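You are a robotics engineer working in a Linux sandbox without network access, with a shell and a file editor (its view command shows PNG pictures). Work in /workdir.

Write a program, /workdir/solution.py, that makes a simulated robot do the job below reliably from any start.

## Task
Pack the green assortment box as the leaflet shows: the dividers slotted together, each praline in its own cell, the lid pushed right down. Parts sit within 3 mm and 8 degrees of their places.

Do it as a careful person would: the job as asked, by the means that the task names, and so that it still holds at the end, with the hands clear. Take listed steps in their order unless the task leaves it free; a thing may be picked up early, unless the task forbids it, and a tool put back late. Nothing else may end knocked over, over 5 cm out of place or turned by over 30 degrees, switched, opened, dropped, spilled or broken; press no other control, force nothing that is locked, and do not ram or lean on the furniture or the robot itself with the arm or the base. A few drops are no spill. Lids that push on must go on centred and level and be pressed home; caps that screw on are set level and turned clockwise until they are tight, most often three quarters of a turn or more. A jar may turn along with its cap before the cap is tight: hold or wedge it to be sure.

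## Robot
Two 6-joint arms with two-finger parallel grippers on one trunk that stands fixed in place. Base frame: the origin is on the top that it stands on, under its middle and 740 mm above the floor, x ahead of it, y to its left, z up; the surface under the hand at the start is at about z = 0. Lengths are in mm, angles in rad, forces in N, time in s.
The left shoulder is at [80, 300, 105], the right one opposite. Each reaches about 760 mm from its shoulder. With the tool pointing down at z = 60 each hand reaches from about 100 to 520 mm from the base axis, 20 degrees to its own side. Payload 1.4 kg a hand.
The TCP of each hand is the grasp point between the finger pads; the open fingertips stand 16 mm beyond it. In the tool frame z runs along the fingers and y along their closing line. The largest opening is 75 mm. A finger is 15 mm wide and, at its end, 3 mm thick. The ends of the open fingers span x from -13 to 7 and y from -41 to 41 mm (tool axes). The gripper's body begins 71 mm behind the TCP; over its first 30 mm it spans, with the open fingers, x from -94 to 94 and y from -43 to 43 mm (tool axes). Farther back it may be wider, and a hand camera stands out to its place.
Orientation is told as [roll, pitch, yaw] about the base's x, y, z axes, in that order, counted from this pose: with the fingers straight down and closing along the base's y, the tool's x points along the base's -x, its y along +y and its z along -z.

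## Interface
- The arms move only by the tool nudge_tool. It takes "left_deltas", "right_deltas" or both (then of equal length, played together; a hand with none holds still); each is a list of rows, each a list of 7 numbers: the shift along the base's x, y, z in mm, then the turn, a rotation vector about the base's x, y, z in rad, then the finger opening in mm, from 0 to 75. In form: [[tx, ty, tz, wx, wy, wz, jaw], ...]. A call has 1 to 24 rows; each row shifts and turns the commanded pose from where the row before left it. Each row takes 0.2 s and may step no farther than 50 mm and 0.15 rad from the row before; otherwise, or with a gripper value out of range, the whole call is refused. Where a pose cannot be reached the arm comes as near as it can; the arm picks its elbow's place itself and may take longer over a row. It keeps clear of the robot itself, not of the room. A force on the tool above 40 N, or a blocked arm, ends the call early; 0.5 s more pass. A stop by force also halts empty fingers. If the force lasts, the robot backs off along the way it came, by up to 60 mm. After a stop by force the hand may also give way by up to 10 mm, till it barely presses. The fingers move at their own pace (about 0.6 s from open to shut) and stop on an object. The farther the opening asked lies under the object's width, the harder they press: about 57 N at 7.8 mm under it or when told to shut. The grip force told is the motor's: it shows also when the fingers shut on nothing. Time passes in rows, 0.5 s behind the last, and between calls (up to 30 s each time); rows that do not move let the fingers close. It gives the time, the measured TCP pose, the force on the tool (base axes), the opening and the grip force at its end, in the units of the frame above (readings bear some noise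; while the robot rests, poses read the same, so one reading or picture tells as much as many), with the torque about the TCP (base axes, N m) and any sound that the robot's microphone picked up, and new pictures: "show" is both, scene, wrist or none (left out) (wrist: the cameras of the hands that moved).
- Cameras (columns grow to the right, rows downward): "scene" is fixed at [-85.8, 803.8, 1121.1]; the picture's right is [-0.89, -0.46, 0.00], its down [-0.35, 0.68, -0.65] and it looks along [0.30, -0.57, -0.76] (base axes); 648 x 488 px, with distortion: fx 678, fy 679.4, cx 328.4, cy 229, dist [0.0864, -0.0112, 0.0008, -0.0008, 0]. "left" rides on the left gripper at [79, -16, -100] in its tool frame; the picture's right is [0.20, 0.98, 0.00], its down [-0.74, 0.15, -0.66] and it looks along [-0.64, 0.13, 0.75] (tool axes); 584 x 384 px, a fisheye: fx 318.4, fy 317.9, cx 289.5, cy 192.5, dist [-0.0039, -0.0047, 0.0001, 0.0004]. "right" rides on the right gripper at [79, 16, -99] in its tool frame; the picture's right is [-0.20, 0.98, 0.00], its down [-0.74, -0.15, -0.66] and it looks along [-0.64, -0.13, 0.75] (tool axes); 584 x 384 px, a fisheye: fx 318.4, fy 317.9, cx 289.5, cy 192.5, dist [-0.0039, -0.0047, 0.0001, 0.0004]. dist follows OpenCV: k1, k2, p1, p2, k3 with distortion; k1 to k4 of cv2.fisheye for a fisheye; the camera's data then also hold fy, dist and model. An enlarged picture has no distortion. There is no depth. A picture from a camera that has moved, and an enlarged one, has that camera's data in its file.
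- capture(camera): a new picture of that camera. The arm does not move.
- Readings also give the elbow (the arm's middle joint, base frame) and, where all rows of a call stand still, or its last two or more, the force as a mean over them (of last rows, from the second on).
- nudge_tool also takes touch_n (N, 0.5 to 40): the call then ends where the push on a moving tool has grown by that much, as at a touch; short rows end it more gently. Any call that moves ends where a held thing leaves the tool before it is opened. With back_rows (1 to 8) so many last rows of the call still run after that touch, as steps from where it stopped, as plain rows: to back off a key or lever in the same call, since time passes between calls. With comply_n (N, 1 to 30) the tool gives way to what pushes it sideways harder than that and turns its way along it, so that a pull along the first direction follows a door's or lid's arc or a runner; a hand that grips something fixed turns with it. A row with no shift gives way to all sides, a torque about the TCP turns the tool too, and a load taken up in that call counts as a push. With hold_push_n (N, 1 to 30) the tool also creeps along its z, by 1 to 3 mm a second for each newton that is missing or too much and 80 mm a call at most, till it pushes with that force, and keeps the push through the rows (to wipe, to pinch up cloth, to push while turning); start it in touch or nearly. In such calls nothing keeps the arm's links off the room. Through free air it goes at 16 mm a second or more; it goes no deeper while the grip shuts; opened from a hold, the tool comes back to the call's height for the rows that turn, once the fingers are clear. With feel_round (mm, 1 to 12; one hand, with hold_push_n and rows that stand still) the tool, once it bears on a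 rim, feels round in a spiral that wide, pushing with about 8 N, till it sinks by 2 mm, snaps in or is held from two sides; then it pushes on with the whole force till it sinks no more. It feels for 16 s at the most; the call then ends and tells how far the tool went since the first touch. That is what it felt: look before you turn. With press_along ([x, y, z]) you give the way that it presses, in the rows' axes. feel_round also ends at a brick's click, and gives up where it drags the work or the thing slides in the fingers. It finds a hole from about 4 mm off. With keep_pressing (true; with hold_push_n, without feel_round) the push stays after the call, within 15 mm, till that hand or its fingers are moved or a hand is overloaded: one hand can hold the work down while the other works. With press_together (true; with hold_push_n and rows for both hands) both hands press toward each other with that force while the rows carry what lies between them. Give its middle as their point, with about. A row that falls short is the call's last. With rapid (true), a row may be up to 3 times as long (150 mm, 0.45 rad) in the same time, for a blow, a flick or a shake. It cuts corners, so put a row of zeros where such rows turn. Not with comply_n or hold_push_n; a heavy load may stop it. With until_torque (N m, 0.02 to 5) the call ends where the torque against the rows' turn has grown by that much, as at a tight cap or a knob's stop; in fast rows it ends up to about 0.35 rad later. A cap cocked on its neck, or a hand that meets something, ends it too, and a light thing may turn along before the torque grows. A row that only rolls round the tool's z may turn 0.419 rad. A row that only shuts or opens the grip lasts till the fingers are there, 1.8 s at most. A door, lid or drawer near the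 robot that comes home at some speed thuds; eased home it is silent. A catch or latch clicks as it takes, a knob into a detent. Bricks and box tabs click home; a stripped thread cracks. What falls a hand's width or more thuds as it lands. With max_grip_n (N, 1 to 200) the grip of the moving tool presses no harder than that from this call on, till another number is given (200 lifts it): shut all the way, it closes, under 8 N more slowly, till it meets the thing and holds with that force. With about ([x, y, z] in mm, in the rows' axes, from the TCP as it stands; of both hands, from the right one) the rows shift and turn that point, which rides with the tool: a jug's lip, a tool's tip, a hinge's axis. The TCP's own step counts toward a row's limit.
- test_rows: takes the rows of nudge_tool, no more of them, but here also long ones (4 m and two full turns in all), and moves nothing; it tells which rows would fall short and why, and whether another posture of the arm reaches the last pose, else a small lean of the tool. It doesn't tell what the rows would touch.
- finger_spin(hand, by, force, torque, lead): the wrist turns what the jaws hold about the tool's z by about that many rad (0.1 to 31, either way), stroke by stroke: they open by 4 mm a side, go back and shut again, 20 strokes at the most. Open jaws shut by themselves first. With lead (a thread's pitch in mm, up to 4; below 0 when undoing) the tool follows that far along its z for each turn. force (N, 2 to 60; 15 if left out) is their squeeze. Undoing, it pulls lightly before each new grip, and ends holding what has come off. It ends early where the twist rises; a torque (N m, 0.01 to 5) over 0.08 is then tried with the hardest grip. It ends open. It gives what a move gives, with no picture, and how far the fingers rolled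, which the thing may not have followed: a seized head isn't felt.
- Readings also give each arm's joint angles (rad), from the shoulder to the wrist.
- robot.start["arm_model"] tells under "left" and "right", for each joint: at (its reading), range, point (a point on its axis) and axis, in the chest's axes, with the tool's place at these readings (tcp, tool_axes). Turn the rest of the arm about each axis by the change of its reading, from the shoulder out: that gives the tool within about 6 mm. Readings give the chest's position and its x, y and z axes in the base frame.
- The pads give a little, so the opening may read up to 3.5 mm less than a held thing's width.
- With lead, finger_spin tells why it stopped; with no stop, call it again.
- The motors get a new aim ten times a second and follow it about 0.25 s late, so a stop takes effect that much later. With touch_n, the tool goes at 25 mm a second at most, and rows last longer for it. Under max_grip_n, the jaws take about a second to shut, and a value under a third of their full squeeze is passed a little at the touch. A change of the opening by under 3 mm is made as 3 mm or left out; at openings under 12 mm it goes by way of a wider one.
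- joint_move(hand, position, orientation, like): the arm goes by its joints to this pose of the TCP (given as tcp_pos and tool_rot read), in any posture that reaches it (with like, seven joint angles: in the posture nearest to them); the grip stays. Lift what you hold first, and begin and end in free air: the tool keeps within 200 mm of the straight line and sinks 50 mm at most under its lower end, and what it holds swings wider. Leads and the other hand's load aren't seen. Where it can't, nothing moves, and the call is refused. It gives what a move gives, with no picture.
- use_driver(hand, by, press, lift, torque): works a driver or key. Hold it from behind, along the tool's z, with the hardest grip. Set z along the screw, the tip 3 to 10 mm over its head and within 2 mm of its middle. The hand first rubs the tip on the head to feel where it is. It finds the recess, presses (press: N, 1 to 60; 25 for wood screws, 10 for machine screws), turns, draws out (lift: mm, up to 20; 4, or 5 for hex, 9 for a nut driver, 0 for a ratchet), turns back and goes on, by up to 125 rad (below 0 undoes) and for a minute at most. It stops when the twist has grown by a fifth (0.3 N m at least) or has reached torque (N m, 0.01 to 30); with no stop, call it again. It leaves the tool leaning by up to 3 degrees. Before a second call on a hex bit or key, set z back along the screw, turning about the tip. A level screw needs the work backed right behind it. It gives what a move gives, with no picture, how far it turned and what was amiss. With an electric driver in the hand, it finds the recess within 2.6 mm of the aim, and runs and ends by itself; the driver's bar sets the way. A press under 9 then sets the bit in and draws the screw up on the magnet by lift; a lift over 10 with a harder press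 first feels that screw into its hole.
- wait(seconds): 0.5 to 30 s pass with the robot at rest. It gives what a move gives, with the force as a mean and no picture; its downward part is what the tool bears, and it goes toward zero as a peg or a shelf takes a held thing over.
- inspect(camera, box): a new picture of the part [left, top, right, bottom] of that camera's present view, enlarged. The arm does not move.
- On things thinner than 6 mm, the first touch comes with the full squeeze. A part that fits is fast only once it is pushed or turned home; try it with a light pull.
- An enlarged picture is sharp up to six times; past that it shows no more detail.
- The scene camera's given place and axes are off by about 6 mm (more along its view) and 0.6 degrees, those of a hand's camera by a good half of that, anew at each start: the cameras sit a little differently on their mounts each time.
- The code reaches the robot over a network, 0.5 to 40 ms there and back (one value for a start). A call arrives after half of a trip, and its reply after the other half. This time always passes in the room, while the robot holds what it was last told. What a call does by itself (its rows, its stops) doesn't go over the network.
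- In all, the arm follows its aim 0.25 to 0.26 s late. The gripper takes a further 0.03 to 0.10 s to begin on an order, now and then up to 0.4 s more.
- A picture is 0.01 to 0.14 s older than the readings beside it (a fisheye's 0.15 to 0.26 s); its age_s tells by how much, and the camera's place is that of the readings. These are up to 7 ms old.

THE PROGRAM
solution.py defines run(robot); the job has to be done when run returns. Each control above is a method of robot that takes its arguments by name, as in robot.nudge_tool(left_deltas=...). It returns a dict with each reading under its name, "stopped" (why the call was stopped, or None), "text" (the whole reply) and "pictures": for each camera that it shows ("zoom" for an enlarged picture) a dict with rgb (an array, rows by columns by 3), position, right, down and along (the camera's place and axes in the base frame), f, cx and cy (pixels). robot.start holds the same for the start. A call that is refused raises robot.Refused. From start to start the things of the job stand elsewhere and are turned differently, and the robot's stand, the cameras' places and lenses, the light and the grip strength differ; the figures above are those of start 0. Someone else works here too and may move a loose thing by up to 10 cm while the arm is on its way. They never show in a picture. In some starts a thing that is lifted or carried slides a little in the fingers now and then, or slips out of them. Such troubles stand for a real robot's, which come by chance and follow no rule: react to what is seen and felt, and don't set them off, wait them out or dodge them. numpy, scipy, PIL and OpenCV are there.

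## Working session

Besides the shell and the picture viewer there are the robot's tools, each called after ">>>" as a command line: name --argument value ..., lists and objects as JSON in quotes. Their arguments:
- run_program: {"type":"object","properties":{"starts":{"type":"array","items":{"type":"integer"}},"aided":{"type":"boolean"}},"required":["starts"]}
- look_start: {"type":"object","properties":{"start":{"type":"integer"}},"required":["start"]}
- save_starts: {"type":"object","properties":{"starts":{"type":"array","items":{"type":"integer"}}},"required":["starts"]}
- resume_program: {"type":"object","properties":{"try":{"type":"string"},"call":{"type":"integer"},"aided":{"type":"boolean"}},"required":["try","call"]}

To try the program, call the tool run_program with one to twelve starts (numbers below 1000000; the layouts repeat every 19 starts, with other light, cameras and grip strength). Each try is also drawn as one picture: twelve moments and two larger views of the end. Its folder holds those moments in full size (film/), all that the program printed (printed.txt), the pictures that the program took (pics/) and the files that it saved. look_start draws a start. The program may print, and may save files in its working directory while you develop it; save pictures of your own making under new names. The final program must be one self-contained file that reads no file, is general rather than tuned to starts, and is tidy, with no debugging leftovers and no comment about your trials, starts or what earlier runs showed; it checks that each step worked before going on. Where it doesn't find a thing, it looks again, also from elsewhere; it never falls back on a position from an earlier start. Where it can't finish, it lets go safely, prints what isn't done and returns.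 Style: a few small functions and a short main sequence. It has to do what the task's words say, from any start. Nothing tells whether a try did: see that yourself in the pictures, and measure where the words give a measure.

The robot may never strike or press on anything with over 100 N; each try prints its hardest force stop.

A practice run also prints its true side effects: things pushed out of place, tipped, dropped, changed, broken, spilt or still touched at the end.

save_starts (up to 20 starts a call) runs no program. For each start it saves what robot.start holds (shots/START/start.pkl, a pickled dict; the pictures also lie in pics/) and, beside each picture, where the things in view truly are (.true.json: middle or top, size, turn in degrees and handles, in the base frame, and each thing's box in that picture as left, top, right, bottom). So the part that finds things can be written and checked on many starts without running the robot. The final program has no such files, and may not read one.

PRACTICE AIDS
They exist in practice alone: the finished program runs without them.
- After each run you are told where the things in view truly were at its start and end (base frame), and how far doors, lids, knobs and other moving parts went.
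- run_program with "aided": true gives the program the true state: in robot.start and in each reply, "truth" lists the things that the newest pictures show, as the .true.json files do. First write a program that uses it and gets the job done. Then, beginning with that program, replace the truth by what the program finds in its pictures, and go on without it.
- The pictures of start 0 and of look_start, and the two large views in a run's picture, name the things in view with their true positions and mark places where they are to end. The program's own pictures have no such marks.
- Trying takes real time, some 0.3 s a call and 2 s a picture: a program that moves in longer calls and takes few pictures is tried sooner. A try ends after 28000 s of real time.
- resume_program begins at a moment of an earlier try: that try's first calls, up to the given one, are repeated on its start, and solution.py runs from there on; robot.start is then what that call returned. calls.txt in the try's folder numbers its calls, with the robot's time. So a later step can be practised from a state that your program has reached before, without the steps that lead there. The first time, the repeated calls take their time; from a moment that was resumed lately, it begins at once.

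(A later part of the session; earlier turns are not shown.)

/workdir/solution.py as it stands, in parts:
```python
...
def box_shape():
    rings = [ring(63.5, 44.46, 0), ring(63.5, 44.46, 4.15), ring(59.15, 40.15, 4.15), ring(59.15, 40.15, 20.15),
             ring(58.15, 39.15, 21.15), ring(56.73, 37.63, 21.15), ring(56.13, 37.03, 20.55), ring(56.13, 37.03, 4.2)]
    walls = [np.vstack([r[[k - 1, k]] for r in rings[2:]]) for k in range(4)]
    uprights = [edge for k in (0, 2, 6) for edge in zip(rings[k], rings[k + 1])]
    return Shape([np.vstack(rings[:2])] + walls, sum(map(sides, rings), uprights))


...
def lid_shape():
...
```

```bash
cd /workdir; cat src/e_job.py src/f_main.py
```

```text
# ---------------------------------------------------------------- finding things

RACK = Shape([np.vstack([ring(90, 40, -5), ring(90, 40, 3.5)])])
FARTHEST = 380      # the hand keeps this side of the leaflet while it searches


def is_whole(view, part, T):
    """Whether the top of the divider at T is in sight and has one colour from end to end."""
    top = apply(T, np.outer([-.92, -.8, -.6, -.2, .2, .6, .8, .92], [part.shape.corners[:, 0].max(), 0, 0]) + [0, 0, 17])
    tint = np.log(sample(view.soft, view.pixels(top)) + 0.03) @ part.shape.tint
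    seen = in_sight(view, top)
    return seen.sum() > 6 and np.ptp(tint[seen]) < 0.22


def look_at(arm, part, guess, doubt=LOOSE, hunt=False):
    """The part's pose from an enlarged picture of the place where it should be, or None."""
    view = arm.look(apply(guess, part.shape.corners * (1 + 0.5 * hunt)))
    radius = np.ptp(part.shape.corners[:, 0]) / 2 + 40 + 40 * ("divider" in part.name)
    for guess in (likely_places(part, view, guess[:3, 3], radius) if hunt else []) + [guess]:
        screens = [(other.shape, guess @ other.place, 0.5) for other in part.contents]
        screens += [(RACK, guess, 0)] * ("divider" in part.name)
        T = best_fit(part.shape, guess, [view.behind(screens)], doubt, part.enough, 40 * (part.name in ("box", "lid")))
        if T is None or not part.has_colour(view, T):
            continue
        if hunt and "divider" in part.name and not is_whole(view, part, T):
            note("not whole")
            continue
        if part.symmetric and any(other[:3, 0] @ T[:3, 0] < 0 for other in part.seen.values()):
            T = T @ HALF_TURN
        part.seen[arm.side] = T
        return T
    return None


def hover(arm, spot, height, short):
    """Stands the hand so far short of the spot, which its camera then sees between the fingers."""
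    spot = np.r_[min(spot[0], FARTHEST), spot[1]]
    arm.jaw = 75
    arm.fly(flat(*spot, height, arm.bearing(spot)) @ flat(-min(short, arm.reach(spot) - 150)) @ DOWN)


def find(arm, part, hint, avoid=None):
    """Looks down on the arm's side of the table, nearest the hint first, till it has the part's pose."""
    def allowed(T):
        return (100 < T[0, 3] < FARTHEST + 110 and tilt_of(T) < 0.35 and abs(T[2, 3] - part.base) < 32
                and (avoid is None or norm(T[:2, 3] - avoid[:2, 3]) > 60))

    spots = [np.array([x, y + arm.pivots[0, 1]]) for x in (190, 270, 350) for y in (-300, -150, 0, 150, 300)]
    spots = [spot for spot in spots if 120 < arm.reach(spot) < 440 and abs(spot[1]) < 500]
    for spot in [hint] + sorted(spots, key=lambda spot: norm(spot - hint)):
        hover(arm, spot, 150, 70)
        for guess in likely_places(part, arm.look(), [*spot, part.base], 200):
            if allowed(guess):
                hover(arm, guess[:2, 3], 120, 25)
                T = look_at(arm, part, guess, hunt=True)
                if T is not None and allowed(T):
                    return T
    raise Trouble(f"the {part.name} is nowhere to be seen")


# ---------------------------------------------------------------- picking up

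def grip_on(arm, part, T):
    """The tool's pose in the part's frame, at the grip that suits the arm best."""
    return min((flat(x, y, part.tips + TIP, yaw) @ DOWN for x, y, yaw in part.grips),
               key=lambda grip: arm.reach((T @ grip)[:2, 3]) + 300 * abs(arm.wrist(T @ grip)))


def take(arm, part, T, see=look_at):
    """Comes down on the part, looking again on the way, and grips it."""
    def again(*how):
        found = see(arm, part, T, *how)
        if found is None or found[:3, 0] @ T[:3, 0] < 0.9:
            raise Setback(f"the {part.name} no longer lies as it did")
        return found

    grip, depth = grip_on(arm, part, T), part.shape.corners[:, 2].max() - part.tips
    arm.jaw = part.width + 40
    arm.fly(above(T @ grip, depth + 36))
    T = again(LEVEL if "divider" in part.name else LOOSE, "praline" in part.name)
    arm.jaw = part.width + (9.6 if "praline" in part.name else 11)
    arm.settle(above(T @ grip, depth + 16), 2)
    arm.settle(above(T @ grip, min(depth, 10) + 5), 1.2)
    T = again(CLOSE)
    for height, within in ((min(depth, 10) + 2, 1.2), (4, 1.5), (0, 0.8)):
        arm.settle(above(T @ grip, height), within)
    miss = (inv(arm.tool) @ T @ grip)[:3, 3]
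    if norm(miss) > 4:
        raise Setback(f"the fingers don't get round the {part.name}")
    arm.held, arm.source = flat(y=-miss[1]) @ inv(arm.tool) @ T, arm.tool
    arm.fingers(0, part.squeeze)
    if not arm.holds(part, 2.2):
        raise Setback(f"the fingers shut beside the {part.name}")
    arm.load = part
    note("gripped", arm, part, grip)


def lift(arm, height):
    arm.travel(above(arm.tool, 8), pace=4)
    arm.travel(above(arm.tool, height - 8), pace=15)


def let_go(arm):
    """Opens the fingers, but not so far that they are wedged between walls, and lifts them clear."""
    arm.load = None
    arm.fingers(min(arm.gap + 10, 75))
    if arm.gap < arm.jaw - 1.8:
        note("WEDGED", arm.gap, arm.jaw)
        arm.fingers(arm.gap - 3.2)
    lift(arm, 30)


def put_back(arm):
    """Sets the load down where it was taken."""
    arm.fly(above(arm.source, 30))
    arm.travel(above(arm.source, 2), pace=4)
    let_go(arm)


def park(arm):
    arm.fly(flat(270, arm.pivots[0, 1] * 0.9, 135) @ DOWN)


# ---------------------------------------------------------------- the box

def draw_near(arm, box):
    """Pinches a wall of the box, beside an empty cell, and draws it to where both arms reach it."""
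    take(arm, box, box.seen[arm.side])
    centre = (arm.tool @ arm.held)[:2, 3]
    goal = flat(*(np.clip(centre, [205, -45], [205, 45]) - centre)) @ arm.tool
    arm.travel(above(arm.tool, 4), above(goal, 4), pace=12)
    arm.settle(goal, 1.5)
    box.seen[arm.side] = arm.tool @ arm.held
    let_go(arm)


def locate_box(hands, box):
    """Finds the box with a free hand, and draws it nearer if one of the arms can't work at it."""
    free = [arm for arm in hands if arm.load is None]
    box.grips = [(x, y, yaw) for x in (0, -PITCH, PITCH) for y in (38.6, -38.6) for yaw in (0, np.pi)
                 if all(norm(part.place[:2, 3] - (x, y)) > 25 for part in box.contents) and (x == 0 or box.contents)]
    for arm in hands:
        park(arm)
    for tries_left in (2, 1, 0):
        B = find(free[0], box, box.seen.get(free[0].side, flat(260))[:2, 3])
        box.seen = {arm.side: B for arm in hands}
        park(free[0])
        if max(arm.reach(B[:2, 3]) for arm in hands) < 392 or not (box.grips and tries_left):
            return
        arm = min(free, key=lambda arm: arm.reach(B[:2, 3]))
        draw_near(arm, box)
        box.seen[free[0].side] = box.seen[arm.side]
        park(arm)


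def watch(arm, box, turn):
    """Stands the hand beside the box so that its camera sees it from the side."""
    centre, way = box.seen[arm.side][:2, 3], -np.sign(arm.pivots[0, 1])
    arm.jaw = 75
    arm.fly(flat(*centre, 0, (2 - 0.15 * (turn % 3)) * way) @ flat(-220, 50 * way, 115 + 12 * (turn % 3))
            @ pose(turn=(0, -0.5, 0)) @ flat(yaw=-way * np.pi / 2) @ DOWN)
    if look_at(arm, box, box.seen[arm.side], np.multiply(1.5, LOOSE)) is None:
        raise Setback("the watching hand does not see the box")


def gauge(hands, box, part, T, doubt):
    """Pose of the part in the box's frame, near T, from both hands' cameras; None if they don't show it.

    Each camera is placed by the larger of the two things, then the smaller is fitted to both pictures."""
    arm, poses = hands[0], {box: np.eye(4), **{other: other.place for other in box.contents}, part: T}
    large, small = (part, box) if part.name == "lid" else (box, part)
    fingers = inv(box.seen[arm.side]) @ arm.tool

    def all_but(thing):
        return [(other.shape, at, 0.7) for other, at in poses.items() if other is not thing]

    views = {}
    for hand in hands:
        B = box.seen[hand.side]
        view = hand.look(apply(B, np.vstack([box.shape.corners, apply(T, part.shape.corners)]))).relative_to(B)
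        view.screens += [(finger_shape(arm.gap), fingers, 2)] * (hand is not arm)
        found = best_fit(large.shape, poses[large], [view.behind(all_but(large))], LOOSE, large.enough, 16)
        if found is None:
            note("inbox", arm, part, None)
            return None
        shift = poses[large] @ inv(found)
        views[hand] = view.relative_to(inv(shift))
        if hand is arm:
            fingers = shift @ fingers
        if small is box or hand is arm and arm.load:
            poses[small] = shift @ (T if small is part else np.eye(4))
    found = best_fit(small.shape, poses[small], [view.behind(all_but(small)) for view in views.values()],
                     doubt if small is part else LOOSE, 0.3 if arm.load is small else 0.42)
    if found is None:
        note("inbox", arm, part, None)
        return None
    poses[small] = found
    for hand, view in views.items():
        box.seen[hand.side] = hand.lens.pose @ inv(view.pose) @ poses[box]
    T = inv(poses[box]) @ poses[part]
    if arm.load:
        arm.held = inv(arm.tool) @ box.seen[arm.side] @ T
    note("inbox", arm, part, T)
    return T


def misfit(part, T, goal):
    """How far the part's underside is beside the goal and above it, at the worst corner."""
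    corners = part.shape.corners[part.shape.corners[:, 2] < 1]
    off = apply(T, corners) - apply(goal, corners)
    return norm(off[:, :2], axis=1).max(), off[:, 2].max()


def carried(arm, box):
    """The pose of the hand's load in the box's frame."""
    return inv(box.seen[arm.side]) @ arm.tool @ arm.held


def tool_for(arm, box, height):
    """The tool's pose that holds its load so high over its place."""
    return box.seen[arm.side] @ above(arm.load.place, height) @ inv(arm.held)


def carry_over(arm, box):
    """Brings the load over its place, whichever way round suits the wrist."""
    part = arm.load
    lift(arm, 40)
    if abs(arm.wrist(tool_for(arm, box, 0))) > np.pi / 2:
        if part.symmetric:
            part.place = part.place @ HALF_TURN
        elif not any("praline" in other.name for other in box.contents if other is not part):
            box.seen = {side: B @ HALF_TURN for side, B in box.seen.items()}
    arm.fly(tool_for(arm, box, 42))


def lower_in(hands, box, stage):
    """Lines the load up over its place and lowers it in stages, starting anew where it catches."""
    arm, part = hands[0], hands[0].load

    def level():
        return max(part.stages[stage][0], part.clear - inv(arm.held)[2] @ [0, 0, TIP, 1])

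    for _ in range(20):
        T = gauge(hands, box, part, carried(arm, box), SAGGING if part.clear and stage else PINCHED)
        if T is None:
            raise Setback(f"the cameras don't show the {part.name} over the box")
        now, (side, up) = T[2, 3] - FLOOR, misfit(part, T, above(part.place, level()))
        note("stage", stage, side, up)
        if up > (4 if part.clear else 2.2) or side > part.astray:
            stage = 0
        elif side < part.stages[stage][1] and not (part.clear and stage and now < level() - 1.2):
            if stage == len(part.stages) - 1:
                return
            stage += 1
        within = np.clip(0.7 * part.stages[stage][1], 0.55, 0.8 if stage < 2 else 1.2)
        if stage == 0 and not 18 < now < 26:
            arm.settle(tool_for(arm, box, 25 if now > 26 else 21), 1.5)
        elif stage > 0:
            for height in np.linspace(now, level(), 2 + int(abs(now - level()) / (6 if part.clear else 2.6)))[1:-1]:
                arm.settle(tool_for(arm, box, height), 1.5 if part.clear else within, 4)
        arm.settle(tool_for(arm, box, level()), within, 4 if stage else 8)
    raise Setback(f"the {part.name} does not go in")


def put_in(hands, box, force):
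    """Takes the load to its place, seats it and lets go."""
    arm, part = hands[0], hands[0].load
    side, up = misfit(part, carried(arm, box), part.place)
    inside = side < part.astray and up < 14
    if not inside:
        carry_over(arm, box)
    lower_in(hands, box, len(part.stages) - 1 if inside else 0)
    if part.name == "lid":
        for height in np.arange(carried(arm, box)[2, 3] - FLOOR - 3, 1, -3):
            arm.settle(tool_for(arm, box, height), 1.2, 3)
        arm.press(force)
    elif "divider" in part.name:
        arm.travel(tool_for(arm, box, -3), pace=3)
    let_go(arm)


def look_in(hands, box, part):
    """The pose in which the part lies at its place in the box, or None."""
    arm = hands[0]
    for aside in (0, 12):
        T = box.seen[arm.side] @ part.place
        arm.jaw = 75
        arm.fly(above(T @ grip_on(arm, part, T), 45 + aside) @ flat(-aside, aside))
        T = gauge(hands, box, part, part.place, part.resting)
        if T is not None:
            return T
    return None


def sits(part, T, within):
    """Whether the part is down in its place, within so many mm and the like turn."""
    off = six_of(inv(part.place) @ T)
    return norm(off[:2]) < within and np.degrees(norm(off[3:])) < within * 8 / 3 and off[2] < within * 0.6


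# ---------------------------------------------------------------- the job

def fetch(hands, box, part, T, hint):
    """Takes hold of the part: where it lies askew in the box, or else where the search finds it."""
    arm = hands[0]

    def see(arm, part, T, *_):
        T = gauge(hands, box, part, inv(box.seen[arm.side]) @ T, part.resting)
        return T if T is None else box.seen[arm.side] @ T

    B = box.seen[arm.side]
    where = find(arm, part, hint, B if "divider" in part.name else None) if T is None else B @ T
    if norm(where[:2, 3] - B[:2, 3]) < 75:
        part.tips = max(part.tips, part.clear)
    take(arm, part, where, look_at if T is None else see)


def pack(hands, box, part, ready):
    """Fetches the part and puts it in, till the pictures show it in its place."""
    arm, puts = hands[0], 2 * (part in box.contents)
    hint = np.array([280, 0.85 * arm.pivots[0, 1]])
    for attempt in range(10):
        try:
            if not ready:
                locate_box(hands, box)
                watch(hands[1], box, attempt)
                ready = True
            if arm.load is None:
                T = look_in(hands, box, part) if part in box.contents else None
                if T is not None and sits(part, T, min(1.8 + 0.35 * puts, 3)):
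                    return
                box.contents = [other for other in box.contents if other is not part]
                fetch(hands, box, part, T, hint)
            put_in(hands, box, 28 + 2 * min(puts, 1))
            box.contents.append(part)
            puts += 1
        except Setback as setback:
            note("RETRY", setback, arm.tool[:3, 3])
            for hand in hands:
                with suppress(Setback):
                    lift(hand, 30) if hand.load else let_go(hand)
            if ready and arm.load is None:
                hint = arm.tool[:2, 3]
            if ready and norm(arm.tool[:2, 3] - box.seen[arm.side][:2, 3]) < 75:
                ready = False
                if arm.load is None and part not in box.contents:
                    box.contents.append(part)
    raise Trouble(f"the {part.name} does not get into its place")


def steps(left, right):
    """The leaflet's order, with the hand that packs and the hand that watches. The pralines get a second look."""
    dividers = [make_divider(True, flat(z=FLOOR))] + [make_divider(False, flat(x, 0, FLOOR, np.pi / 2))
                                                      for x in (-PITCH / 2, PITCH / 2)]
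    pralines = [make_praline(kind, flat(column * PITCH, row * PITCH / 2, FLOOR)) for kind, column, row in (
        ("raspberry", 1, 1), ("white", 0, 1), ("dark", -1, 1), ("pistachio", -1, -1), ("orange", 0, -1), ("violet", 1, -1))]
    return ([((left, right), part) for part in dividers] + [((right, left), part) for part in pralines + pralines[:-1]]
            + [((left, right), make_lid())])


def run(robot):
    left, right, box = Arm(robot, "left"), Arm(robot, "right"), make_box()
    todo, last_hands = steps(left, right), None
    try:
        left.calibrate()
        right.calibrate()
        while todo:
            hands, part = todo[0]
            note("STEP", part.name)
            pack(hands, box, part, ready=hands == last_hands)
            todo, last_hands = todo[1:], hands
        print("Done: the box is packed and closed.")
    except (Trouble, robot.Refused) as trouble:
        missing = dict.fromkeys(part.name for _, part in todo if part is todo[0][1] or part not in box.contents)
        print(f"Stopped, since {trouble}. Not done: {', '.join(missing)}.")
    for arm in (left, right):
        with suppress(Setback, robot.Refused):
            if arm.load:
                put_back(arm)
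            park(arm)
```

```bash
cd /workdir; cat src/a_geom.py src/b_cam.py src/c_fit.py
```

```text
import copy
from contextlib import suppress
from dataclasses import dataclass, field

import cv2
import numpy as np
from numpy.linalg import inv, norm
from scipy.spatial import ConvexHull
from scipy.spatial.transform import Rotation


# ---------------------------------------------------------------- poses

def pose(position=(0, 0, 0), turn=(0, 0, 0)):
    """4 x 4 pose from a position and a rotation vector."""
    T = np.eye(4)
    T[:3, :3] = Rotation.from_rotvec(turn).as_matrix()
    T[:3, 3] = position
    return T


def flat(x=0, y=0, z=0, yaw=0):
    return pose((x, y, z), (0, 0, yaw))


def above(T, height):
    return flat(z=height) @ T


def twist(six):
    return pose(six[:3], six[3:])


def six_of(T):
    return np.r_[T[:3, 3], Rotation.from_matrix(T[:3, :3]).as_rotvec()]


def between(A, B):
    """Shift and turn, in base axes, that take pose A to pose B."""
    return np.r_[B[:3, 3] - A[:3, 3], Rotation.from_matrix(B[:3, :3] @ A[:3, :3].T).as_rotvec()]


def moved(T, six):
    out = pose(turn=six[3:]) @ T
    out[:3, 3] = T[:3, 3] + six[:3]
    return out


def apply(T, points):
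    return np.asarray(points, float) @ T[:3, :3].T + T[:3, 3]


def unit(v):
    return v / (norm(v, axis=-1, keepdims=True) + 1e-12)


def yaw_of(T):
    return np.arctan2(T[1, 0], T[0, 0])


def tilt_of(T):
    return np.arccos(np.clip(abs(T[2, 2]), 0, 1))


DOWN = pose(turn=(0, np.pi, 0))
HALF_TURN = flat(yaw=np.pi)
REACH_MM = np.array([1, 1, 1, 30, 30, 40])
RANDOM = np.random.default_rng(0)


# ---------------------------------------------------------------- cameras

class View:
    """A picture with the place and the lens of its camera."""

    def __init__(self, picture):
        self.rgb = picture["rgb"]
        axes = np.array([picture["right"], picture["down"], picture["along"]]).T
        self.pose = pose(picture["position"], Rotation.from_matrix(axes).as_rotvec())
        self.focal = np.array([picture["f"], picture.get("fy", picture["f"])])
        self.centre = np.array([picture["cx"], picture["cy"]])
        self.model, self.dist = picture.get("model"), picture.get("dist")
        self.size = np.array(self.rgb.shape[1::-1])
        self.soft = cv2.GaussianBlur(self.rgb.astype(np.float32) / 255, (0, 0), 0.7)
        self.screens = []

    @property
    def eye(self):
        return self.pose[:3, 3]

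    def relative_to(self, T):
        view = copy.copy(self)
        view.pose, view.screens = inv(T) @ self.pose, [(shape, inv(T) @ at, margin) for shape, at, margin in self.screens]
        return view

    def behind(self, screens):
        """The same view, with more that blocks it: shapes with their poses and margins."""
        view = copy.copy(self)
        view.screens = self.screens + screens
        return view

    def project(self, X):
        k = self.dist
        if self.model == "fisheye":
            r = np.hypot(X[..., :1], X[..., 1:2]) + 1e-9
            angle = np.arctan2(r, X[..., 2:])
            xy = X[..., :2] / r * angle * np.polyval([*k[::-1], 1], angle ** 2)
        else:
            xy = X[..., :2] / np.maximum(X[..., 2:], 1)
            if k is not None:
                xy = xy * np.polyval([k[1], k[0], 1], (xy ** 2).sum(-1, keepdims=True))
        return xy * self.focal + self.centre

    def pixels(self, points):
        return self.project((np.asarray(points, float) - self.eye) @ self.pose[:3, :3])


def sample(image, pixels):
    grid = pixels.reshape(-1, pixels.shape[-2], 2).astype(np.float32)
    out = cv2.remap(image, grid[..., 0], grid[..., 1], cv2.INTER_LINEAR, borderMode=cv2.BORDER_REPLICATE)
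    return out.reshape(pixels.shape[:-1] + image.shape[2:])


# ---------------------------------------------------------------- fitting shapes to pictures

class Shape:
    """Convex solids and samples along their edges; smooth edges show only on the outline."""

    def __init__(self, solids, edges=(), smooth=(), density=2.0, tint=None):
        self.tint = tint
        self.corners = np.vstack(solids)
        self.planes = [np.unique(ConvexHull(solid).equations.round(5), axis=0) for solid in solids]
        lines = np.array([*edges, *smooth], float).reshape(-1, 2, 3)
        lengths = norm(lines[:, 1] - lines[:, 0], axis=1)
        counts = np.maximum(1, density * lengths ** 0.5).astype(int)
        line = np.repeat(np.arange(len(lines)), counts)
        share = np.concatenate([(np.arange(n) + 0.5) / n for n in counts] + [[]])[:, None]
        first, last = lines[line].transpose(1, 0, 2)
        self.points, self.tangents = first + share * (last - first), unit(last - first)
        self.spans, self.sharp = np.minimum(lengths / counts, 4)[line], line < len(edges)

    def hides(self, eye, points, margin=-0.03):
        hidden = np.zeros(len(points), bool)
        for planes in self.planes:
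            near = planes[:, :3] @ eye + planes[:, 3] - margin
            far = points @ planes[:, :3].T + planes[:, 3] - margin
            share = near / (near - far + 1e-12)
            enter = np.where(near > 0, np.where(far < 0, share, 2), 0).max(1)
            leave = np.where((near <= 0) & (far > 0), share, 1).min(1)
            hidden |= enter < leave
        return hidden


def in_sight(view, points):
    pixels = view.pixels(points)
    free = (pixels > 3).all(1) & (pixels < view.size - 4).all(1)
    for shape, T, margin in view.screens:
        free &= ~shape.hides(apply(inv(T), view.eye), apply(inv(T), points), margin)
    return free


def contour(shape, T, view):
    """The edge samples in sight, a direction across each (outward on the outline), and which are outline."""
    eye = apply(inv(T), view.eye)
    seen = np.flatnonzero(in_sight(view, apply(T, shape.points)) & ~shape.hides(eye, shape.points))
    points = shape.points[seen]
    across = unit(np.cross(shape.tangents[seen], points - eye))
    ahead, behind = (shape.hides(eye, eye + 3 * (points + d * across - eye)) for d in (0.15, -0.15))
    shows = shape.sharp[seen] | (ahead != behind)
    return seen[shows], np.where(ahead[:, None], -across, across)[shows], (ahead != behind)[shows]


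def edge_clues(shape, T, view, reach):
    """For each edge sample: how it moves with the pose, and offsets (mm) and weights of picture edges near it."""
    seen, across, outline = contour(shape, T, view)
    if len(seen) < 3:
        return np.zeros((0, 6)), np.zeros((0, 4)), np.zeros((0, 4)), np.zeros((0, 1), bool)
    points = shape.points[seen]
    pixels = view.pixels(apply(T, points))
    shifts = np.stack([view.pixels(apply(T, points + 0.1 * d)) - pixels for d in np.eye(3)], -1) / 0.1
    runs = np.einsum("nij,nj->ni", shifts, shape.tangents[seen]) * shape.spans[seen, None]
    normals = unit(runs)[:, ::-1] * [1, -1]
    gradient = np.einsum("ni,nij->nj", normals, shifts)
    scale = (gradient * across).sum(1, keepdims=True)
    normals, gradient, scale = normals * np.sign(scale), gradient / scale, abs(scale)
    half = int(2 * reach * scale.max()) + 5
    steps = np.arange(-half, half + 1)
    profile = np.mean([sample(view.soft, (pixels + share * runs)[:, None] + normals[:, None] * steps[:, None])
                       for share in np.linspace(-0.4, 0.4, 5)], axis=0)
    slope = norm(np.gradient(profile, axis=1), axis=2)
    before, here, after = slope[:, :-2], slope[:, 1:-1], slope[:, 2:]
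    offsets = (steps[1:-1] + 0.5 * (before - after) / np.minimum(before - 2 * here + after, -1e-9)) / scale
    weights = (here >= before) * (here > after) * here ** 2 / (here ** 2 + (2 * np.percentile(slope, 30) + 0.008) ** 2)
    if shape.tint is not None:
        tint = np.pad(np.log(profile + 0.03) @ shape.tint, ((0, 0), (2, 2)), "edge")
        inside, outside = tint[:, :-6], tint[:, 6:]
        level = np.minimum(inside, outside) - np.percentile(tint.max(1), 70)
        weights = weights * np.clip(np.where(outline[:, None], inside - outside - 0.1, level + 0.5) / 0.25, 0.1, 1)
    best = np.argsort(-weights * np.exp(-0.5 * (offsets / (1.5 * reach)) ** 2), axis=1)[:, :4]
    offsets, weights = (np.take_along_axis(a, best, 1) for a in (offsets, weights))
    return np.hstack([gradient, np.cross(points, gradient)]), np.clip(offsets, -99, 99), weights, outline[:, None]


def fit(shape, guess, T, views, doubt):
    """Pose near the guess at which the shape's edges lie on the pictures' edges, and the share that does."""
    stiff = np.diag(np.power(doubt, -2.0))
    for reach in (5, 2, 1, 0.6):
        J, offsets, weights, outline = map(np.vstack, zip(*(edge_clues(shape, T, view, reach) for view in views)))
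        if len(J) < 8:
            return T, 0.0
        prior = -six_of(inv(guess) @ T)
        spread = inv(J.T @ J / len(J) / reach ** 2 * 8 + stiff)
        x = RANDOM.multivariate_normal(np.zeros(6), spread, 48 if reach > 1.5 else 8)
        x[0] = 0
        for width in np.geomspace(0.35, 0.12, 8) * reach + 0.05:
            like = weights * np.exp(-0.5 * ((offsets - (x @ J.T)[..., None]) / width) ** 2)
            share = like / (like.sum(2, keepdims=True) + 0.3) * 0.2 / width ** 2
            x = np.linalg.solve((J.T * share.sum(2)[:, None]) @ J + stiff,
                                ((share * offsets).sum(2) @ J + stiff @ prior)[..., None])[..., 0]
        score = 0.2 * np.log(like.sum(2) + 0.3).sum(1) - 0.5 * ((x - prior) ** 2 @ np.diag(stiff))
        T = T @ twist(x[score.argmax()])
    match = (weights * (abs(offsets - (J @ x[score.argmax()])[:, None]) < 0.3)).max(1)
    note("parts", match.mean(), match[outline[:, 0]].sum() / (outline.sum() + 1))
    return T, (match.mean() + match[outline[:, 0]].sum() / (outline.sum() + 1)) / 2


def sighted(shape, T, view, radius):
    """The pose, shifted across the line of sight to where the picture best shows the shape's outline."""
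    seen, across, outline = contour(shape, T, view)
    if not radius or outline.sum() < 8:
        return T
    points, across = apply(T, shape.points[seen[outline]]), across[outline] @ T[:3, :3].T
    span = np.arange(-radius, radius, 1.5)
    plane = np.linalg.svd([T[:3, 3] - view.eye])[2][1:]
    shifts = np.stack(np.meshgrid(span, span), -1).reshape(-1, 2) @ plane
    inner, outer = (sample(view.soft, view.pixels(points + d * across + shifts[:, None])) for d in (-1.2, 1.2))
    contrast = norm(inner - outer, axis=2)
    return pose(shifts[(contrast / (contrast + 0.2)).mean(1).argmax()]) @ T


def best_fit(shape, guess, views, doubt, enough, radius=0):
    """Fits from scattered starts till two agree, the longer the poorer they are. None if there is no good pose."""
    def merit(result):
        off = six_of(inv(guess) @ result[0])
        return result[1] - norm(off[:3]) / 300 - 0.008 * norm(off[3:] / doubt[3:]) ** 2

    guesses, found = (guess, sighted(shape, guess, views[0], radius)), []
    for attempt in range(18):
        scatter = RANDOM.uniform(-1, 1, 6) * doubt * min(attempt / 3, 1) * [1, 1, 1, .4, .4, .6]
        found.append(fit(shape, guesses[attempt % 2], guesses[attempt % 2] @ twist(scatter), views, doubt))
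        T, quality = max(found, key=merit)
        agreeing = sum(norm(six_of(inv(T) @ other) * REACH_MM) < 1 for other, _ in found)
        if quality > 0.74 - 0.012 * attempt and agreeing > 1:
            break
    note("fit", shape, guess, T, views, quality, attempt)
    return T if quality > enough else None


def looks(image, part):
    """Colour and edge strength of a picture, in terms that change little with the light."""
    tint = part.shape.tint
    log = np.log(image + 0.05).astype(np.float32)
    colour = log @ np.float32(np.eye(3) - 0.27 if tint is None else tint[:, None])
    slope = sum((cv2.Sobel(log, -1, dx, 1 - dx) ** 2).sum(2) for dx in (0, 1))
    edges = cv2.GaussianBlur(slope / (slope + 2), (0, 0), 0.8)
    return np.dstack([colour, edges * part.edge_weight])


def likely_places(part, view, around, radius):
    """Poses at which the picture, laid flat at the height of the part's top, looks most like the part's sketch."""
    step, middle = part.grain, flat(*around[:2], around[2] + part.top)
    span = np.arange(-radius, radius, step)
    grid = apply(middle, np.stack(np.meshgrid(span, span, [0]), -1)[:, :, 0])
    sharpness = step * view.focal[0] / norm(view.eye - middle[:3, 3])
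    plan = sample(cv2.GaussianBlur(view.soft, (0, 0), 0.4 * sharpness), view.pixels(grid))
    plan, sketch = looks(plan, part), looks(part.sketch() / 255, part)
    free = in_sight(view, grid[::4, ::4].reshape(-1, 3)).reshape(grid[::4, ::4].shape[:2])
    free = cv2.resize(np.uint8(free), plan.shape[:2]) > 0
    if not free.any():
        return []
    plan[~free] = np.median(plan[free], axis=0)
    plan += RANDOM.normal(0, 0.03, plan.shape).astype(np.float32)
    found, apart = [], max(20, 0.4 * step * len(sketch))
    for yaw in np.radians(np.arange(0, 180 if part.symmetric and not part.contents else 360, part.yaw_step)):
        turn = cv2.getRotationMatrix2D((radius / step, radius / step), np.degrees(yaw), 1)
        turned = cv2.warpAffine(plan, turn, plan.shape[:2], borderMode=cv2.BORDER_REPLICATE)
        score = cv2.matchTemplate(turned, sketch, cv2.TM_CCOEFF_NORMED)
        for _ in range(3):
            _, best, _, at = cv2.minMaxLoc(score)
            cv2.circle(score, at, int(apart / step), -1, -1)
            shift = (at + np.array(sketch.shape[1::-1]) / 2 - 0.5) * step - radius
            found.append((best, middle @ flat(0, 0, -part.top, yaw) @ flat(*shift)))
    places = []
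    for score, T in sorted(found, key=lambda item: -item[0]):
        if score > 0.25 and all(norm(T[:3, 3] - other[:3, 3]) > apart for _, other in places):
            places.append((score, T))
    return [T for _, T in places if part.has_colour(view, T)][:3]
```

```bash
cd /workdir; cat src/c_shapes.py; cat dev/rec.py; cat mk.sh; cat dev/s.sh; cat dev/ed.py; ls dev
```

```text
# ---------------------------------------------------------------- the parts

LID_TOP = 31.9


def ring(half_x, half_y, z):
    return np.array([[half_x, half_y, z], [-half_x, half_y, z], [-half_x, -half_y, z], [half_x, -half_y, z]])


def sides(corners):
    return [(corners[k - 1], corners[k]) for k in range(len(corners))]


def box_shape():
    rings = [ring(63.5, 44.46, 0), ring(63.5, 44.46, 4.15), ring(59.15, 40.15, 4.15), ring(59.15, 40.15, 20.15),
             ring(58.15, 39.15, 21.15), ring(56.73, 37.63, 21.15), ring(56.13, 37.03, 20.55), ring(56.13, 37.03, 4.2)]
    walls = [np.vstack([r[[k - 1, k]] for r in rings[2:]]) for k in range(4)]
    uprights = [edge for k in (0, 2, 6) for edge in zip(rings[k], rings[k + 1])]
    return Shape([np.vstack(rings[:2])] + walls, sum(map(sides, rings), uprights))


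FINGER = [(16, -5.3, 6.7, -0.05, 2.85), (-10.4, -27.4, 6.7, 0.65, 7.6), (-30, -45.6, 7.1, 2.1, 15.4),
          (-47.5, -61.5, 7, 3.1, 23), (-75, -72, 10, 3, 33)]


def finger_shape(gap):
    """Both fingers and the gripper's body in the tool frame, with the edges of the fingers' ends."""
    solids, edges = [np.vstack([ring(22, 48, -68), ring(22, 48, -100)]) - [3, 0, 0]], []
    for way in (1, -1):
        rings = [np.array([(x, way * (gap / 2 + y), z) for x, y in ((x0, y0), (x1, y0), (x1, y1), (x0, y1))])
                 for z, x0, x1, y0, y1 in FINGER]
        solids += [np.vstack(pair) for pair in zip(rings, rings[1:])]
        edges += sides(rings[0]) + [*zip(rings[0], rings[1]), *zip(rings[1], rings[2])]
    return Shape(solids, edges, density=4)


def lid_shape():
    foot, top = ring(63, 43.85, 0), ring(63, 43.85, LID_TOP)
    bow = [(a * x, y, LID_TOP + z) for x, z in ((23, 0), (29, 5), (29, 14), (21, 19)) for a in (1, -1) for y in (9, -9)]
    ribbon = [((a * x0, b * y0, z0), (a * x1, b * y1, LID_TOP)) for a in (1, -1) for b in (1, -1)
              for x0, y0, z0, x1, y1 in ((63, 6.13, 0, 63, 6.13), (30, 6.13, LID_TOP, 63, 6.13),
                                         (6.13, 43.85, 0, 6.13, 43.85), (6.13, 10, LID_TOP, 6.13, 43.85))]
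    return Shape([np.vstack([foot, top]), np.array(bow)], sides(foot) + sides(top) + [*zip(foot, top)] + ribbon)


def divider_shape(long, foot=0.0):
    """A divider from the height foot up: the long one has two notches above, the short one has one below."""
    def mirror(points):
        return [(-x, z) for x, z in points[::-1]]

    def faces(points):
        return [np.array([(x, y, z) for x, z in points]) for y in (-1.1, 1.1)]

    if long:
        half = [(55.5, foot), (55.5, 17), (21.85, 17), (20.42, 15), (20.42, 8.45), (17.78, 8.45), (17.78, 15), (16.35, 17)]
        pieces = [half[1:5] + [(55.5, 8.45)], half[5:] + mirror(half[5:]), [half[0], (55.5, 8.45), (-55.5, 8.45), (-55.5, foot)]]
    else:
        half = [(1.3, 8.6), (1.3, foot), (36.5, foot), (36.5, 17)]
        pieces = [half + [(1.3, 17)], [(36.5, 17), (36.5, 8.6), (-36.5, 8.6), (-36.5, 17)]]
    front, back = faces(half + mirror(half))
    solids = [np.vstack(faces(piece)) for piece in pieces + [mirror(pieces[0])]]
    return Shape(solids, sides(front) + sides(back) + [*zip(front, back)], tint=np.array([-0.7, 1.7, -1]))


def praline_outline(kind):
    def circle(count):
        return np.exp(2j * np.pi * np.arange(count) / count)

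    def rounded(corners, radius, count):
        bend = np.exp(1j * np.pi / len(corners) * np.linspace(-1, 1, count))
        return (corners[:, None] * (1 + radius / abs(corners[0]) * bend)).ravel()

    turn = np.angle(circle(24))
    points = {
        "dark": rounded((8.95 + 8.95j) * circle(4), 3.05, 4),
        "white": circle(32) * (12.75 + 0.7 * (circle(32) ** 8).real),
        "raspberry": 13 * np.sin(turn) ** 3 + 0.8125j * (np.cos(np.outer(turn, range(5))) @ [2.5, 13, -5, -2, -1]),
        "pistachio": rounded(11.95 * circle(6), 1.75, 2),
        "orange": 13 * circle(24),
        "violet": 14.5 * np.cos(turn) + 11.5j * np.sin(turn),
    }[kind]
    return np.c_[points.real, points.imag]


def praline_shape(kind):
    foot, top = (np.insert(praline_outline(kind), 2, z, axis=1) for z in (0, 23.75))
    bars = [] if kind == "raspberry" else [np.linspace(*edge, 8) for bar in BARS for edge in sides(bar)[::2]]
    marks = [piece for line in bars for piece in zip(line, line[1:])] + [edge for bar in BARS for edge in sides(bar)[1::2] if bars]
    return Shape([np.vstack([foot, top])], sides(foot) + sides(top) + marks, [*zip(foot, top)], 1.5)


TABLE, WOOD, TRAY, SHADE = (195, 190, 185), (190, 150, 95), (180, 175, 165), (40, 48, 38)
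GREEN, PINK, GOLD, BROWN, CREAM = (75, 95, 75), (205, 150, 160), (185, 160, 55), (55, 38, 30), (205, 205, 190)
PRALINES = {    # colours of the body and of the bars on it, and the width between the fingers
    "dark": (BROWN, GOLD, 24), "white": (CREAM, BROWN, 26.9), "raspberry": ((165, 45, 50), None, 23.8),
    "pistachio": ((130, 160, 75), CREAM, 25.7), "orange": ((190, 120, 30), BROWN, 26), "violet": ((115, 80, 155), CREAM, 23)}
BARS = [np.array([(x + side + 2.05 * end, 7.1 * end, 24.3) for side, end in ((-.73, -1), (.73, -1), (.73, 1), (-.73, 1))])
        for x in (-4.5, 0, 4.5)]
FLOOR, PITCH, CRUISE = 4.2, 38.2, 112

# How far a pose may be from its guess: three shifts in mm, three turns in rad.
LOOSE = (7, 7, 7, .06, .06, .08)
LEVEL = (6, 6, 5, .022, .028, .03)
CLOSE = (3, 3, 3, .025, .025, .03)
PINCHED = (4, 3, 4, .025, .09, .03)
SAGGING = (.6, .6, 3, .02, .03, .02)
ASKEW = (5, 5, 5, .06, .06, .16)
UPRIGHT = (5, 5, 1.5, .012, .012, .16)


@dataclass(eq=False)
class Part:
    """A thing of the job. Its frame is at the middle of its underside."""
    name: str
    shape: Shape
    base: float             # height at which it stands before it is packed
    top: float              # height of the face that the sketch shows
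    patches: list           # the sketch: outlines with their colours,
    ground: tuple           # on this colour,
    grain: float            # at so many mm a pixel
    yaw_step: float         # degrees between the turns at which the sketch is tried
    edge_weight: float
    enough: float           # share of its edges that a picture has to show
    symmetric: bool = True
    place: np.ndarray = None    # its pose in the box
    tips: float = 0         # height of the fingertips when they grip it
    grips: tuple = ((0, 0, 0), (0, 0, np.pi))   # where the fingers may take it, and how turned
    width: float = 0        # between the fingers
    squeeze: float = 0      # N
    stages: tuple = ()      # heights over its place at which it is looked at, with the misfit allowed there
    astray: float = 2.8     # the misfit at which it has missed its place
    clear: float = 0        # height over the box's floor that the fingertips keep
    cruise: float = CRUISE  # height at which the hand carries it
    resting: tuple = ASKEW  # how it may lie in the box
    contents: list = field(default_factory=list)
    seen: dict = field(default_factory=dict)    # last pose by each arm's own readings

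    def sketch(self):
        """A picture of it from above, with what it holds."""
        half = (abs(self.patches[0][0][:, :2]).max(0) / self.grain).astype(int) + 5
        image = np.full((*(8 * half[::-1] + 4), 3), self.ground, np.uint8)
        patches = self.patches + [(ring(56, 37, 0), SHADE)] * bool(self.contents)
        for part in self.contents:
            outline, colour = part.patches[0]
            patches.append((outline[:, :2] @ part.place[:2, :2].T + part.place[:2, 3], colour))
        for outline, colour in patches:
            cv2.fillPoly(image, [np.int32((outline[:, :2] / self.grain + half + 0.5) * 4)], colour)
        return cv2.GaussianBlur(cv2.resize(image, None, fx=0.25, fy=0.25, interpolation=cv2.INTER_AREA), (0, 0), 0.7)

    def has_colour(self, view, T):
        """For a praline: whether the top of the one at T is nearer to its colour than to any other kind's."""
        def hue(colour, light):
            log = np.log((colour + 0.03) / (light + 0.03))
            return unit(np.r_[log - 0.75 * log.mean(), 0.33])

        if "praline" not in self.name:
            return True
        top = sample(view.soft, view.pixels(apply(T, np.vstack([ring(r, 0.7 * r, 24) for r in (3, 6.5, 7.5, 8.5)]))))
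        seen = hue(np.median(top, axis=0), np.percentile(view.soft, 70, axis=(0, 1)))
        return max(PRALINES, key=lambda kind: seen @ hue(*np.divide([PRALINES[kind][0], TRAY], 255))) in self.name


def make_box():
    return Part("box", box_shape(), 0, 14, [(ring(63, 45, 0), GREEN)], TABLE, 2.5, 8, 0.2, 0.49,
                tips=11, width=3, squeeze=12)


def make_lid():
    patches = [(ring(63, 44, 0), GREEN), (ring(63, 6, 0), PINK), (ring(6, 44, 0), PINK), (ring(29, 9, 0), PINK)]
    return Part("lid", lid_shape(), 10, LID_TOP, patches, (160, 140, 115), 2, 6, 1.0, 0.55,
                place=flat(z=FLOOR), tips=LID_TOP + 2.5, width=16, squeeze=25, stages=((19.5, 0.8), (14, 2.8)))


def make_divider(long, place):
    return Part("long divider" if long else "short divider", divider_shape(long), 5, 13,
                [(ring(55.5 if long else 36.5, 2.5, 0), GOLD)], WOOD, 1.5, 4, 0, 0.52,
                place=place, tips=8.5, grips=((18 * (not long), 0, 0), (-18 * (not long), 0, np.pi)),
                width=2.2, squeeze=20, stages=((19.5, 0.8), (14, 2.8), (6, 2.8), (1, 2.8)))


def make_praline(kind, place):
    body, bars, width = PRALINES[kind]
    outline = praline_outline(kind)
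    return Part(kind + " praline", praline_shape(kind), 4, 24, [(outline, body)] + [(bar, bars) for bar in BARS if bars],
                TRAY, 0.9, 10, 1.2, 0.6, bars is not None, place, tips=13, width=width, squeeze=8,
                stages=((20, 3), (0.5, 1.2)), astray=9, clear=19.2, cruise=80, resting=UPRIGHT)
import pickle, time, traceback, sys, io
np.set_printoptions(precision=2,suppress=True,linewidth=170)
DBG={'n':0,'ims':[],'r':None}
def d6(x): return np.r_[x[:3],np.degrees(x[3:])].round(1)
def note(kind,*a):
    r=DBG['r']; tag=f'[{len(r.log)-1}]'
    if kind=='look': a[1].idx=DBG['n']; a[1].side=a[0].side; DBG['n']+=1
    elif kind=='parts': DBG.setdefault('parts',{})[round((a[0]+a[1])/2,6)]=a
    elif kind=='fit':
        shape,guess,T,views,q,att=a
        print(tag,'fit',len(shape.points),[getattr(v,'idx',-1) for v in views],'q %.2f'%q,'(%.2f %.2f)'%DBG.get('parts',{}).get(round(q,6),(0,0)),'tries',att+1,'d',d6(six_of(inv(guess)@T)),'at',T[:3,3].round())
        for v in views:
            k,_,o=contour(shape,T,v); DBG['ims'].append((getattr(v,'idx',-1),q,v.pixels(apply(T,shape.points[k])).astype(np.float32),o))
        DBG.setdefault('fits',[]).append((len(shape.points),guess,T,q,[(getattr(v,'idx',-1),v.pose,[(len(s.points),t,m) for s,t,m in v.screens]) for v in views]))
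    elif kind=='stopped': print(tag,'STOPPED',a[0].reply['stopped'],[l[:150] for l in a[0].reply['text'].split('\n') if 'reach' in l],a[0].tool[:3,3],'gap',a[0].gap)
    elif kind=='gripped': A=a[0]; print(tag,'gripped',a[1].name,'gap',A.gap,'F',A.reply[A.side+'_grasp_force'],'held err',d6(six_of(a[2]@A.held)))
    elif kind=='inbox':
        A,P,T=a; print(tag,'in box' if A.load else 'FINAL '+P.name,None if T is None else d6(six_of(inv(P.place@(HALF_TURN if (inv(P.place)@T)[0,0]<0 else np.eye(4)))@T)),'held',d6(six_of(A.held@DOWN@(HALF_TURN if (A.held@DOWN)[0,0]<0 else np.eye(4)))),'F',A.reply[A.side+'_contact_force'],'gap',A.gap)
    elif kind=='colour': print(tag,'colour',a[0],[(k,float(v)) for k,v in sorted(a[1].items(),key=lambda x:x[1])[:2]])
    elif kind=='final': print(tag,'FINAL',a[0].name,None if a[1] is None else d6(six_of(inv(a[2])@a[1])))
    else: print(tag,kind,*[round(x,2) if isinstance(x,float) else x for x in a])
class Rec:
    def __init__(s,robot):
        s.r=robot; s.log=[('start',{},robot.start)]; s.start=robot.start; s.Refused=robot.Refused; DBG['r']=s
    def __getattr__(s,n):
        f=getattr(s.r,n)
        def g(**k):
            o=f(**k); s.log.append((n,k,o))
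            for l in o['text'].split('\n'):
                if any(w in l for w in ('sound','heard','thud','click','slid','left the','reach')): print(f'[{len(s.log)-1}] TEXT',l[:200])
            return o
        return g
    def save(s): pickle.dump(s.log,open('log.pkl','wb')); pickle.dump((DBG['ims'],DBG.get('fits')),open('fits.pkl','wb'))
_run=run
def run(robot):
    r=Rec(robot); out=sys.stdout; buf=sys.stdout=io.StringIO()
    try: _run(r)
    except Exception: print(traceback.format_exc()[-700:])
    r.save(); sys.stdout=out; open('full.txt','w').write(buf.getvalue()); print('\n'.join(l[:140] for l in buf.getvalue().split('\n') if any(w in l for w in ('RETRY','Trouble','Error','one:','WEDGED')))[-600:])
#!/bin/bash
cd /workdir; cat src/a_geom.py src/b_cam.py src/c_fit.py src/c_shapes.py src/d_arm.py src/e_job.py ${1:-src/f_main.py} dev/rec.py > solution.py; python3 -c "import solution"
#!/bin/bash
# condensed log
grep -v -E "\] (fit|colour|stage|TEXT)" /workdir/runs/$1/full.txt | sed -E 's/ +/ /g; s/ F \[.*gap/ gap/; s/\[ /[/g; s/ \]/]/g; s/-?0\. /0 /g' | cut -c1-${2:-130}
def sub(f,a,b):
    f='/workdir/src/'+f; s=open(f).read(); assert s.count(a)==1,(f,a,s.count(a)); open(f,'w').write(s.replace(a,b))
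def cut(f,a,b,new):
    f='/workdir/src/'+f; s=open(f).read(); i=s.index(a); j=s.index(b,i) if b else len(s); open(f,'w').write(s[:i]+new+s[j:])
an1.py
an2.py
an3.py
an4.py
an5.py
an6.py
an7.py
base.py
col.py
d_arm_old.py
ed.py
fit.py
g.py
g2.py
lay.py
lib.py
m.py
m_grip.py
m_lid.py
m_settle.py
mont.py
plot.py
rec.py
s.sh
slides.py
t1.py
t10.py
t11.py
t12.py
t13.py
t14.py
t15.py
t16.py
t17.py
t18.py
t2.py
t3.py
t4.py
t5.py
t6.py
t7.py
t8.py
t9.py
taps.py
taps2.py
taps3.py
tp.py
tq.py
v.py
ws.py
z.py
```

```bash
cd /workdir; cp -r src src_031; python3 - <<'E'
import solution as s
print(len(s.box_shape().points), len(s.lid_shape().points))
E
ls runs | tail -40; for d in runs/022* runs/023*; do grep -H -E "fit (7[0-9][0-9]|6[0-9][0-9]|5[0-9][0-9]) " $d/full.txt | awk '{for(i=1;i<=NF;i++) if($i=="q" && $(i+1)<0.52) print}' | cut -c1-170; done | head -70
```

```text
692 380
021_start0
021_start3
021_start4
021_start6
022_start0
022_start2
022_start3
022_start4
022_start5
022_start7
022_start8
022_start9
023_start1
023_start10
023_start11
023_start12
023_start13
023_start14
023_start15
023_start16
023_start17
023_start18
023_start9
024_start1
025_start14
026_start1
027_start1
028_start10
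028_start12
028_start14
029_start12
029_start14
030_start1
030_start10
030_start12
030_start14
031_start1
031_start12
031_start14
031_start18
runs/022_start0/full.txt:[286] fit 692 [68] q 0.32 (0.22 0.43) tries 10 d [-22.4  -7.1 -13.   -0.5   0.3  -5.5] at [224. -48. -13.]
runs/022_start2/full.txt:[10] fit 692 [3] q 0.09 (0.09 0.10) tries 10 d [-0.2  2.8 -3.8  2.7 -1.1  1.6] at [ 264. -103.   -4.]
runs/022_start2/full.txt:[21] fit 692 [6] q 0.30 (0.20 0.39) tries 10 d [-2.4 -1.5  3.9  1.9 -0.8 -1. ] at [ 243. -128.    2.]
runs/022_start2/full.txt:[808] fit 692 [189] q 0.19 (0.15 0.23) tries 10 d [17.9 -2.5  3.6  1.2  2.   5.9] at [312. 129.   4.]
runs/022_start2/full.txt:[808] fit 692 [189] q 0.25 (0.15 0.35) tries 10 d [ 2.2 -2.5 -0.9  6.  -0.4 -6.1] at [323.  85.  -1.]
runs/022_start3/full.txt:[298] fit 692 [76] q 0.51 (0.39 0.62) tries 10 d [19.7 -1.3 -1.6  0.9 -0.3  0.4] at [277.  -6.  -2.]
runs/022_start3/full.txt:[737] fit 692 [193] q 0.18 (0.15 0.21) tries 10 d [ 4.7 -0.   4.6  1.7 -2.2 -1.4] at [484. -20.   5.]
runs/022_start3/full.txt:[742] fit 692 [195] q 0.17 (0.16 0.18) tries 10 d [-8.8  0.4 13.1  2.4 -3.9 -1.6] at [-17. -28.  13.]
runs/022_start3/full.txt:[742] fit 692 [195] q 0.16 (0.13 0.19) tries 10 d [-1.1  1.3 12.3  1.4 -4.2  4.2] at [-11.   0.  12.]
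runs/022_start3/full.txt:[742] fit 692 [195] q 0.16 (0.14 0.19) tries 10 d [ 5.7  2.3 12.3  0.6 -1.5 -1.4] at [-2. 25. 12.]
runs/022_start3/full.txt:[742] fit 692 [195] q 0.12 (0.12 0.12) tries 10 d [ 1.  -0.8  1.7 -2.7 -0.9  4. ] at [4. 1. 2.]
runs/022_start3/full.txt:[746] fit 692 [197] q 0.37 (0.23 0.51) tries 10 d [-4.1 -0.1  7.6 -1.3  1.5  0.1] at [324. 289.   8.]
runs/022_start3/full.txt:[746] fit 692 [197] q 0.44 (0.30 0.59) tries 10 d [ -6.9 -33.7  -3.2  -0.9  -8.1   0.4] at [336. 274.  -3.]
runs/022_start3/full.txt:[750] fit 692 [199] q 0.31 (0.24 0.38) tries 10 d [-14.    7.7  -5.9   2.1  -6.    0.6] at [355. 216.  -6.]
runs/022_start3/full.txt:[750] fit 692 [199] q 0.35 (0.19 0.51) tries 10 d [-6.4 -1.  -8.7 -0.9 -0.   0.3] at [360. 209.  -9.]
runs/022_start3/full.txt:[752] fit 692 [200] q 0.16 (0.12 0.19) tries 10 d [-10.5   4.    4.3   1.7  -1.1   5.4] at [424. 224.   4.]
runs/022_start3/full.txt:[752] fit 692 [200] q 0.20 (0.18 0.22) tries 10 d [-8.9  9.4 -2.4 -1.6 -3.9  8.6] at [425. 233.  -2.]
runs/022_start3/full.txt:[756] fit 692 [202] q 0.35 (0.22 0.48) tries 10 d [10.5 -3.4 -0.9 -2.7 -2.  -0.6] at [291. 284.  -1.]
runs/022_start3/full.txt:[756] fit 692 [202] q 0.25 (0.26 0.25) tries 10 d [ 0.7  0.5 -0.3  5.1  0.7  2.5] at [308. 255.  -0.]
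runs/022_start3/full.txt:[758] fit 692 [203] q 0.25 (0.16 0.34) tries 10 d [  6.2 -16.7   5.2  -3.4   1.9   6.8] at [289. 281.   5.]
runs/022_start3/full.txt:[764] fit 692 [206] q 0.33 (0.24 0.43) tries 10 d [-3.8 -4.1  4.5 -1.6 -1.  -0.1] at [324. 290.   5.]
runs/022_start3/full.txt:[764] fit 692 [206] q 0.35 (0.25 0.45) tries 10 d [ 3.7 -2.8  5.1  0.4  6.6  0.6] at [330. 292.   5.]
runs/022_start8/full.txt:[10] fit 692 [3] q 0.49 (0.40 0.58) tries 10 d [ 1.  -3.  -0.8  2.6  0.4  2. ] at [249. -44.  -1.]
runs/022_start8/full.txt:[10] fit 692 [3] q 0.24 (0.18 0.29) tries 10 d [ 3.6  2.5 -2.8 -1.1  2.9 -2.7] at [221. -38.  -3.]
runs/022_start8/full.txt:[10] fit 692 [3] q 0.25 (0.15 0.36) tries 10 d [-4.7 -2.7 -9.9  1.2 -3.4  3.9] at [259. -23. -10.]
runs/022_start8/full.txt:[10] fit 692 [3] q 0.48 (0.39 0.58) tries 10 d [ 2.5 -9.  -0.8  2.6  0.4  2. ] at [249. -44.  -1.]
runs/023_start17/full.txt:[417] fit 692 [103] q 0.49 (0.44 0.53) tries 18 d [ 0.1  0.1  0.3 -0.2 -0.3  0. ] at [0. 0. 0.]
runs/023_start17/full.txt:[436] fit 692 [108] q 0.47 (0.44 0.51) tries 18 d [ 0.4  0.1  0.4 -0.4 -0.3  0.1] at [0. 0. 0.]
runs/023_start18/full.txt:[379] fit 692 [93] q 0.51 (0.51 0.51) tries 18 d [-0.2  0.1 -0.1  0.  -0.  -0. ] at [-0.  0. -0.]
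runs/023_start18/full.txt:[400] fit 692 [99] q 0.50 (0.51 0.48) tries 18 d [-0.1 -0.  -0.  -0.   0.  -0. ] at [-0. -0. -0.]
runs/023_start18/full.txt:[424] fit 692 [107] q 0.47 (0.46 0.47) tries 18 d [-0.1  0.1 -0.   0.1 -0.   0. ] at [-0.  0. -0.]
runs/023_start18/full.txt:[442] fit 692 [111] q 0.43 (0.42 0.44) tries 18 d [11.1 21.6 10.1  3.5 -8.7  0.7] at [11. 22. 10.]
```

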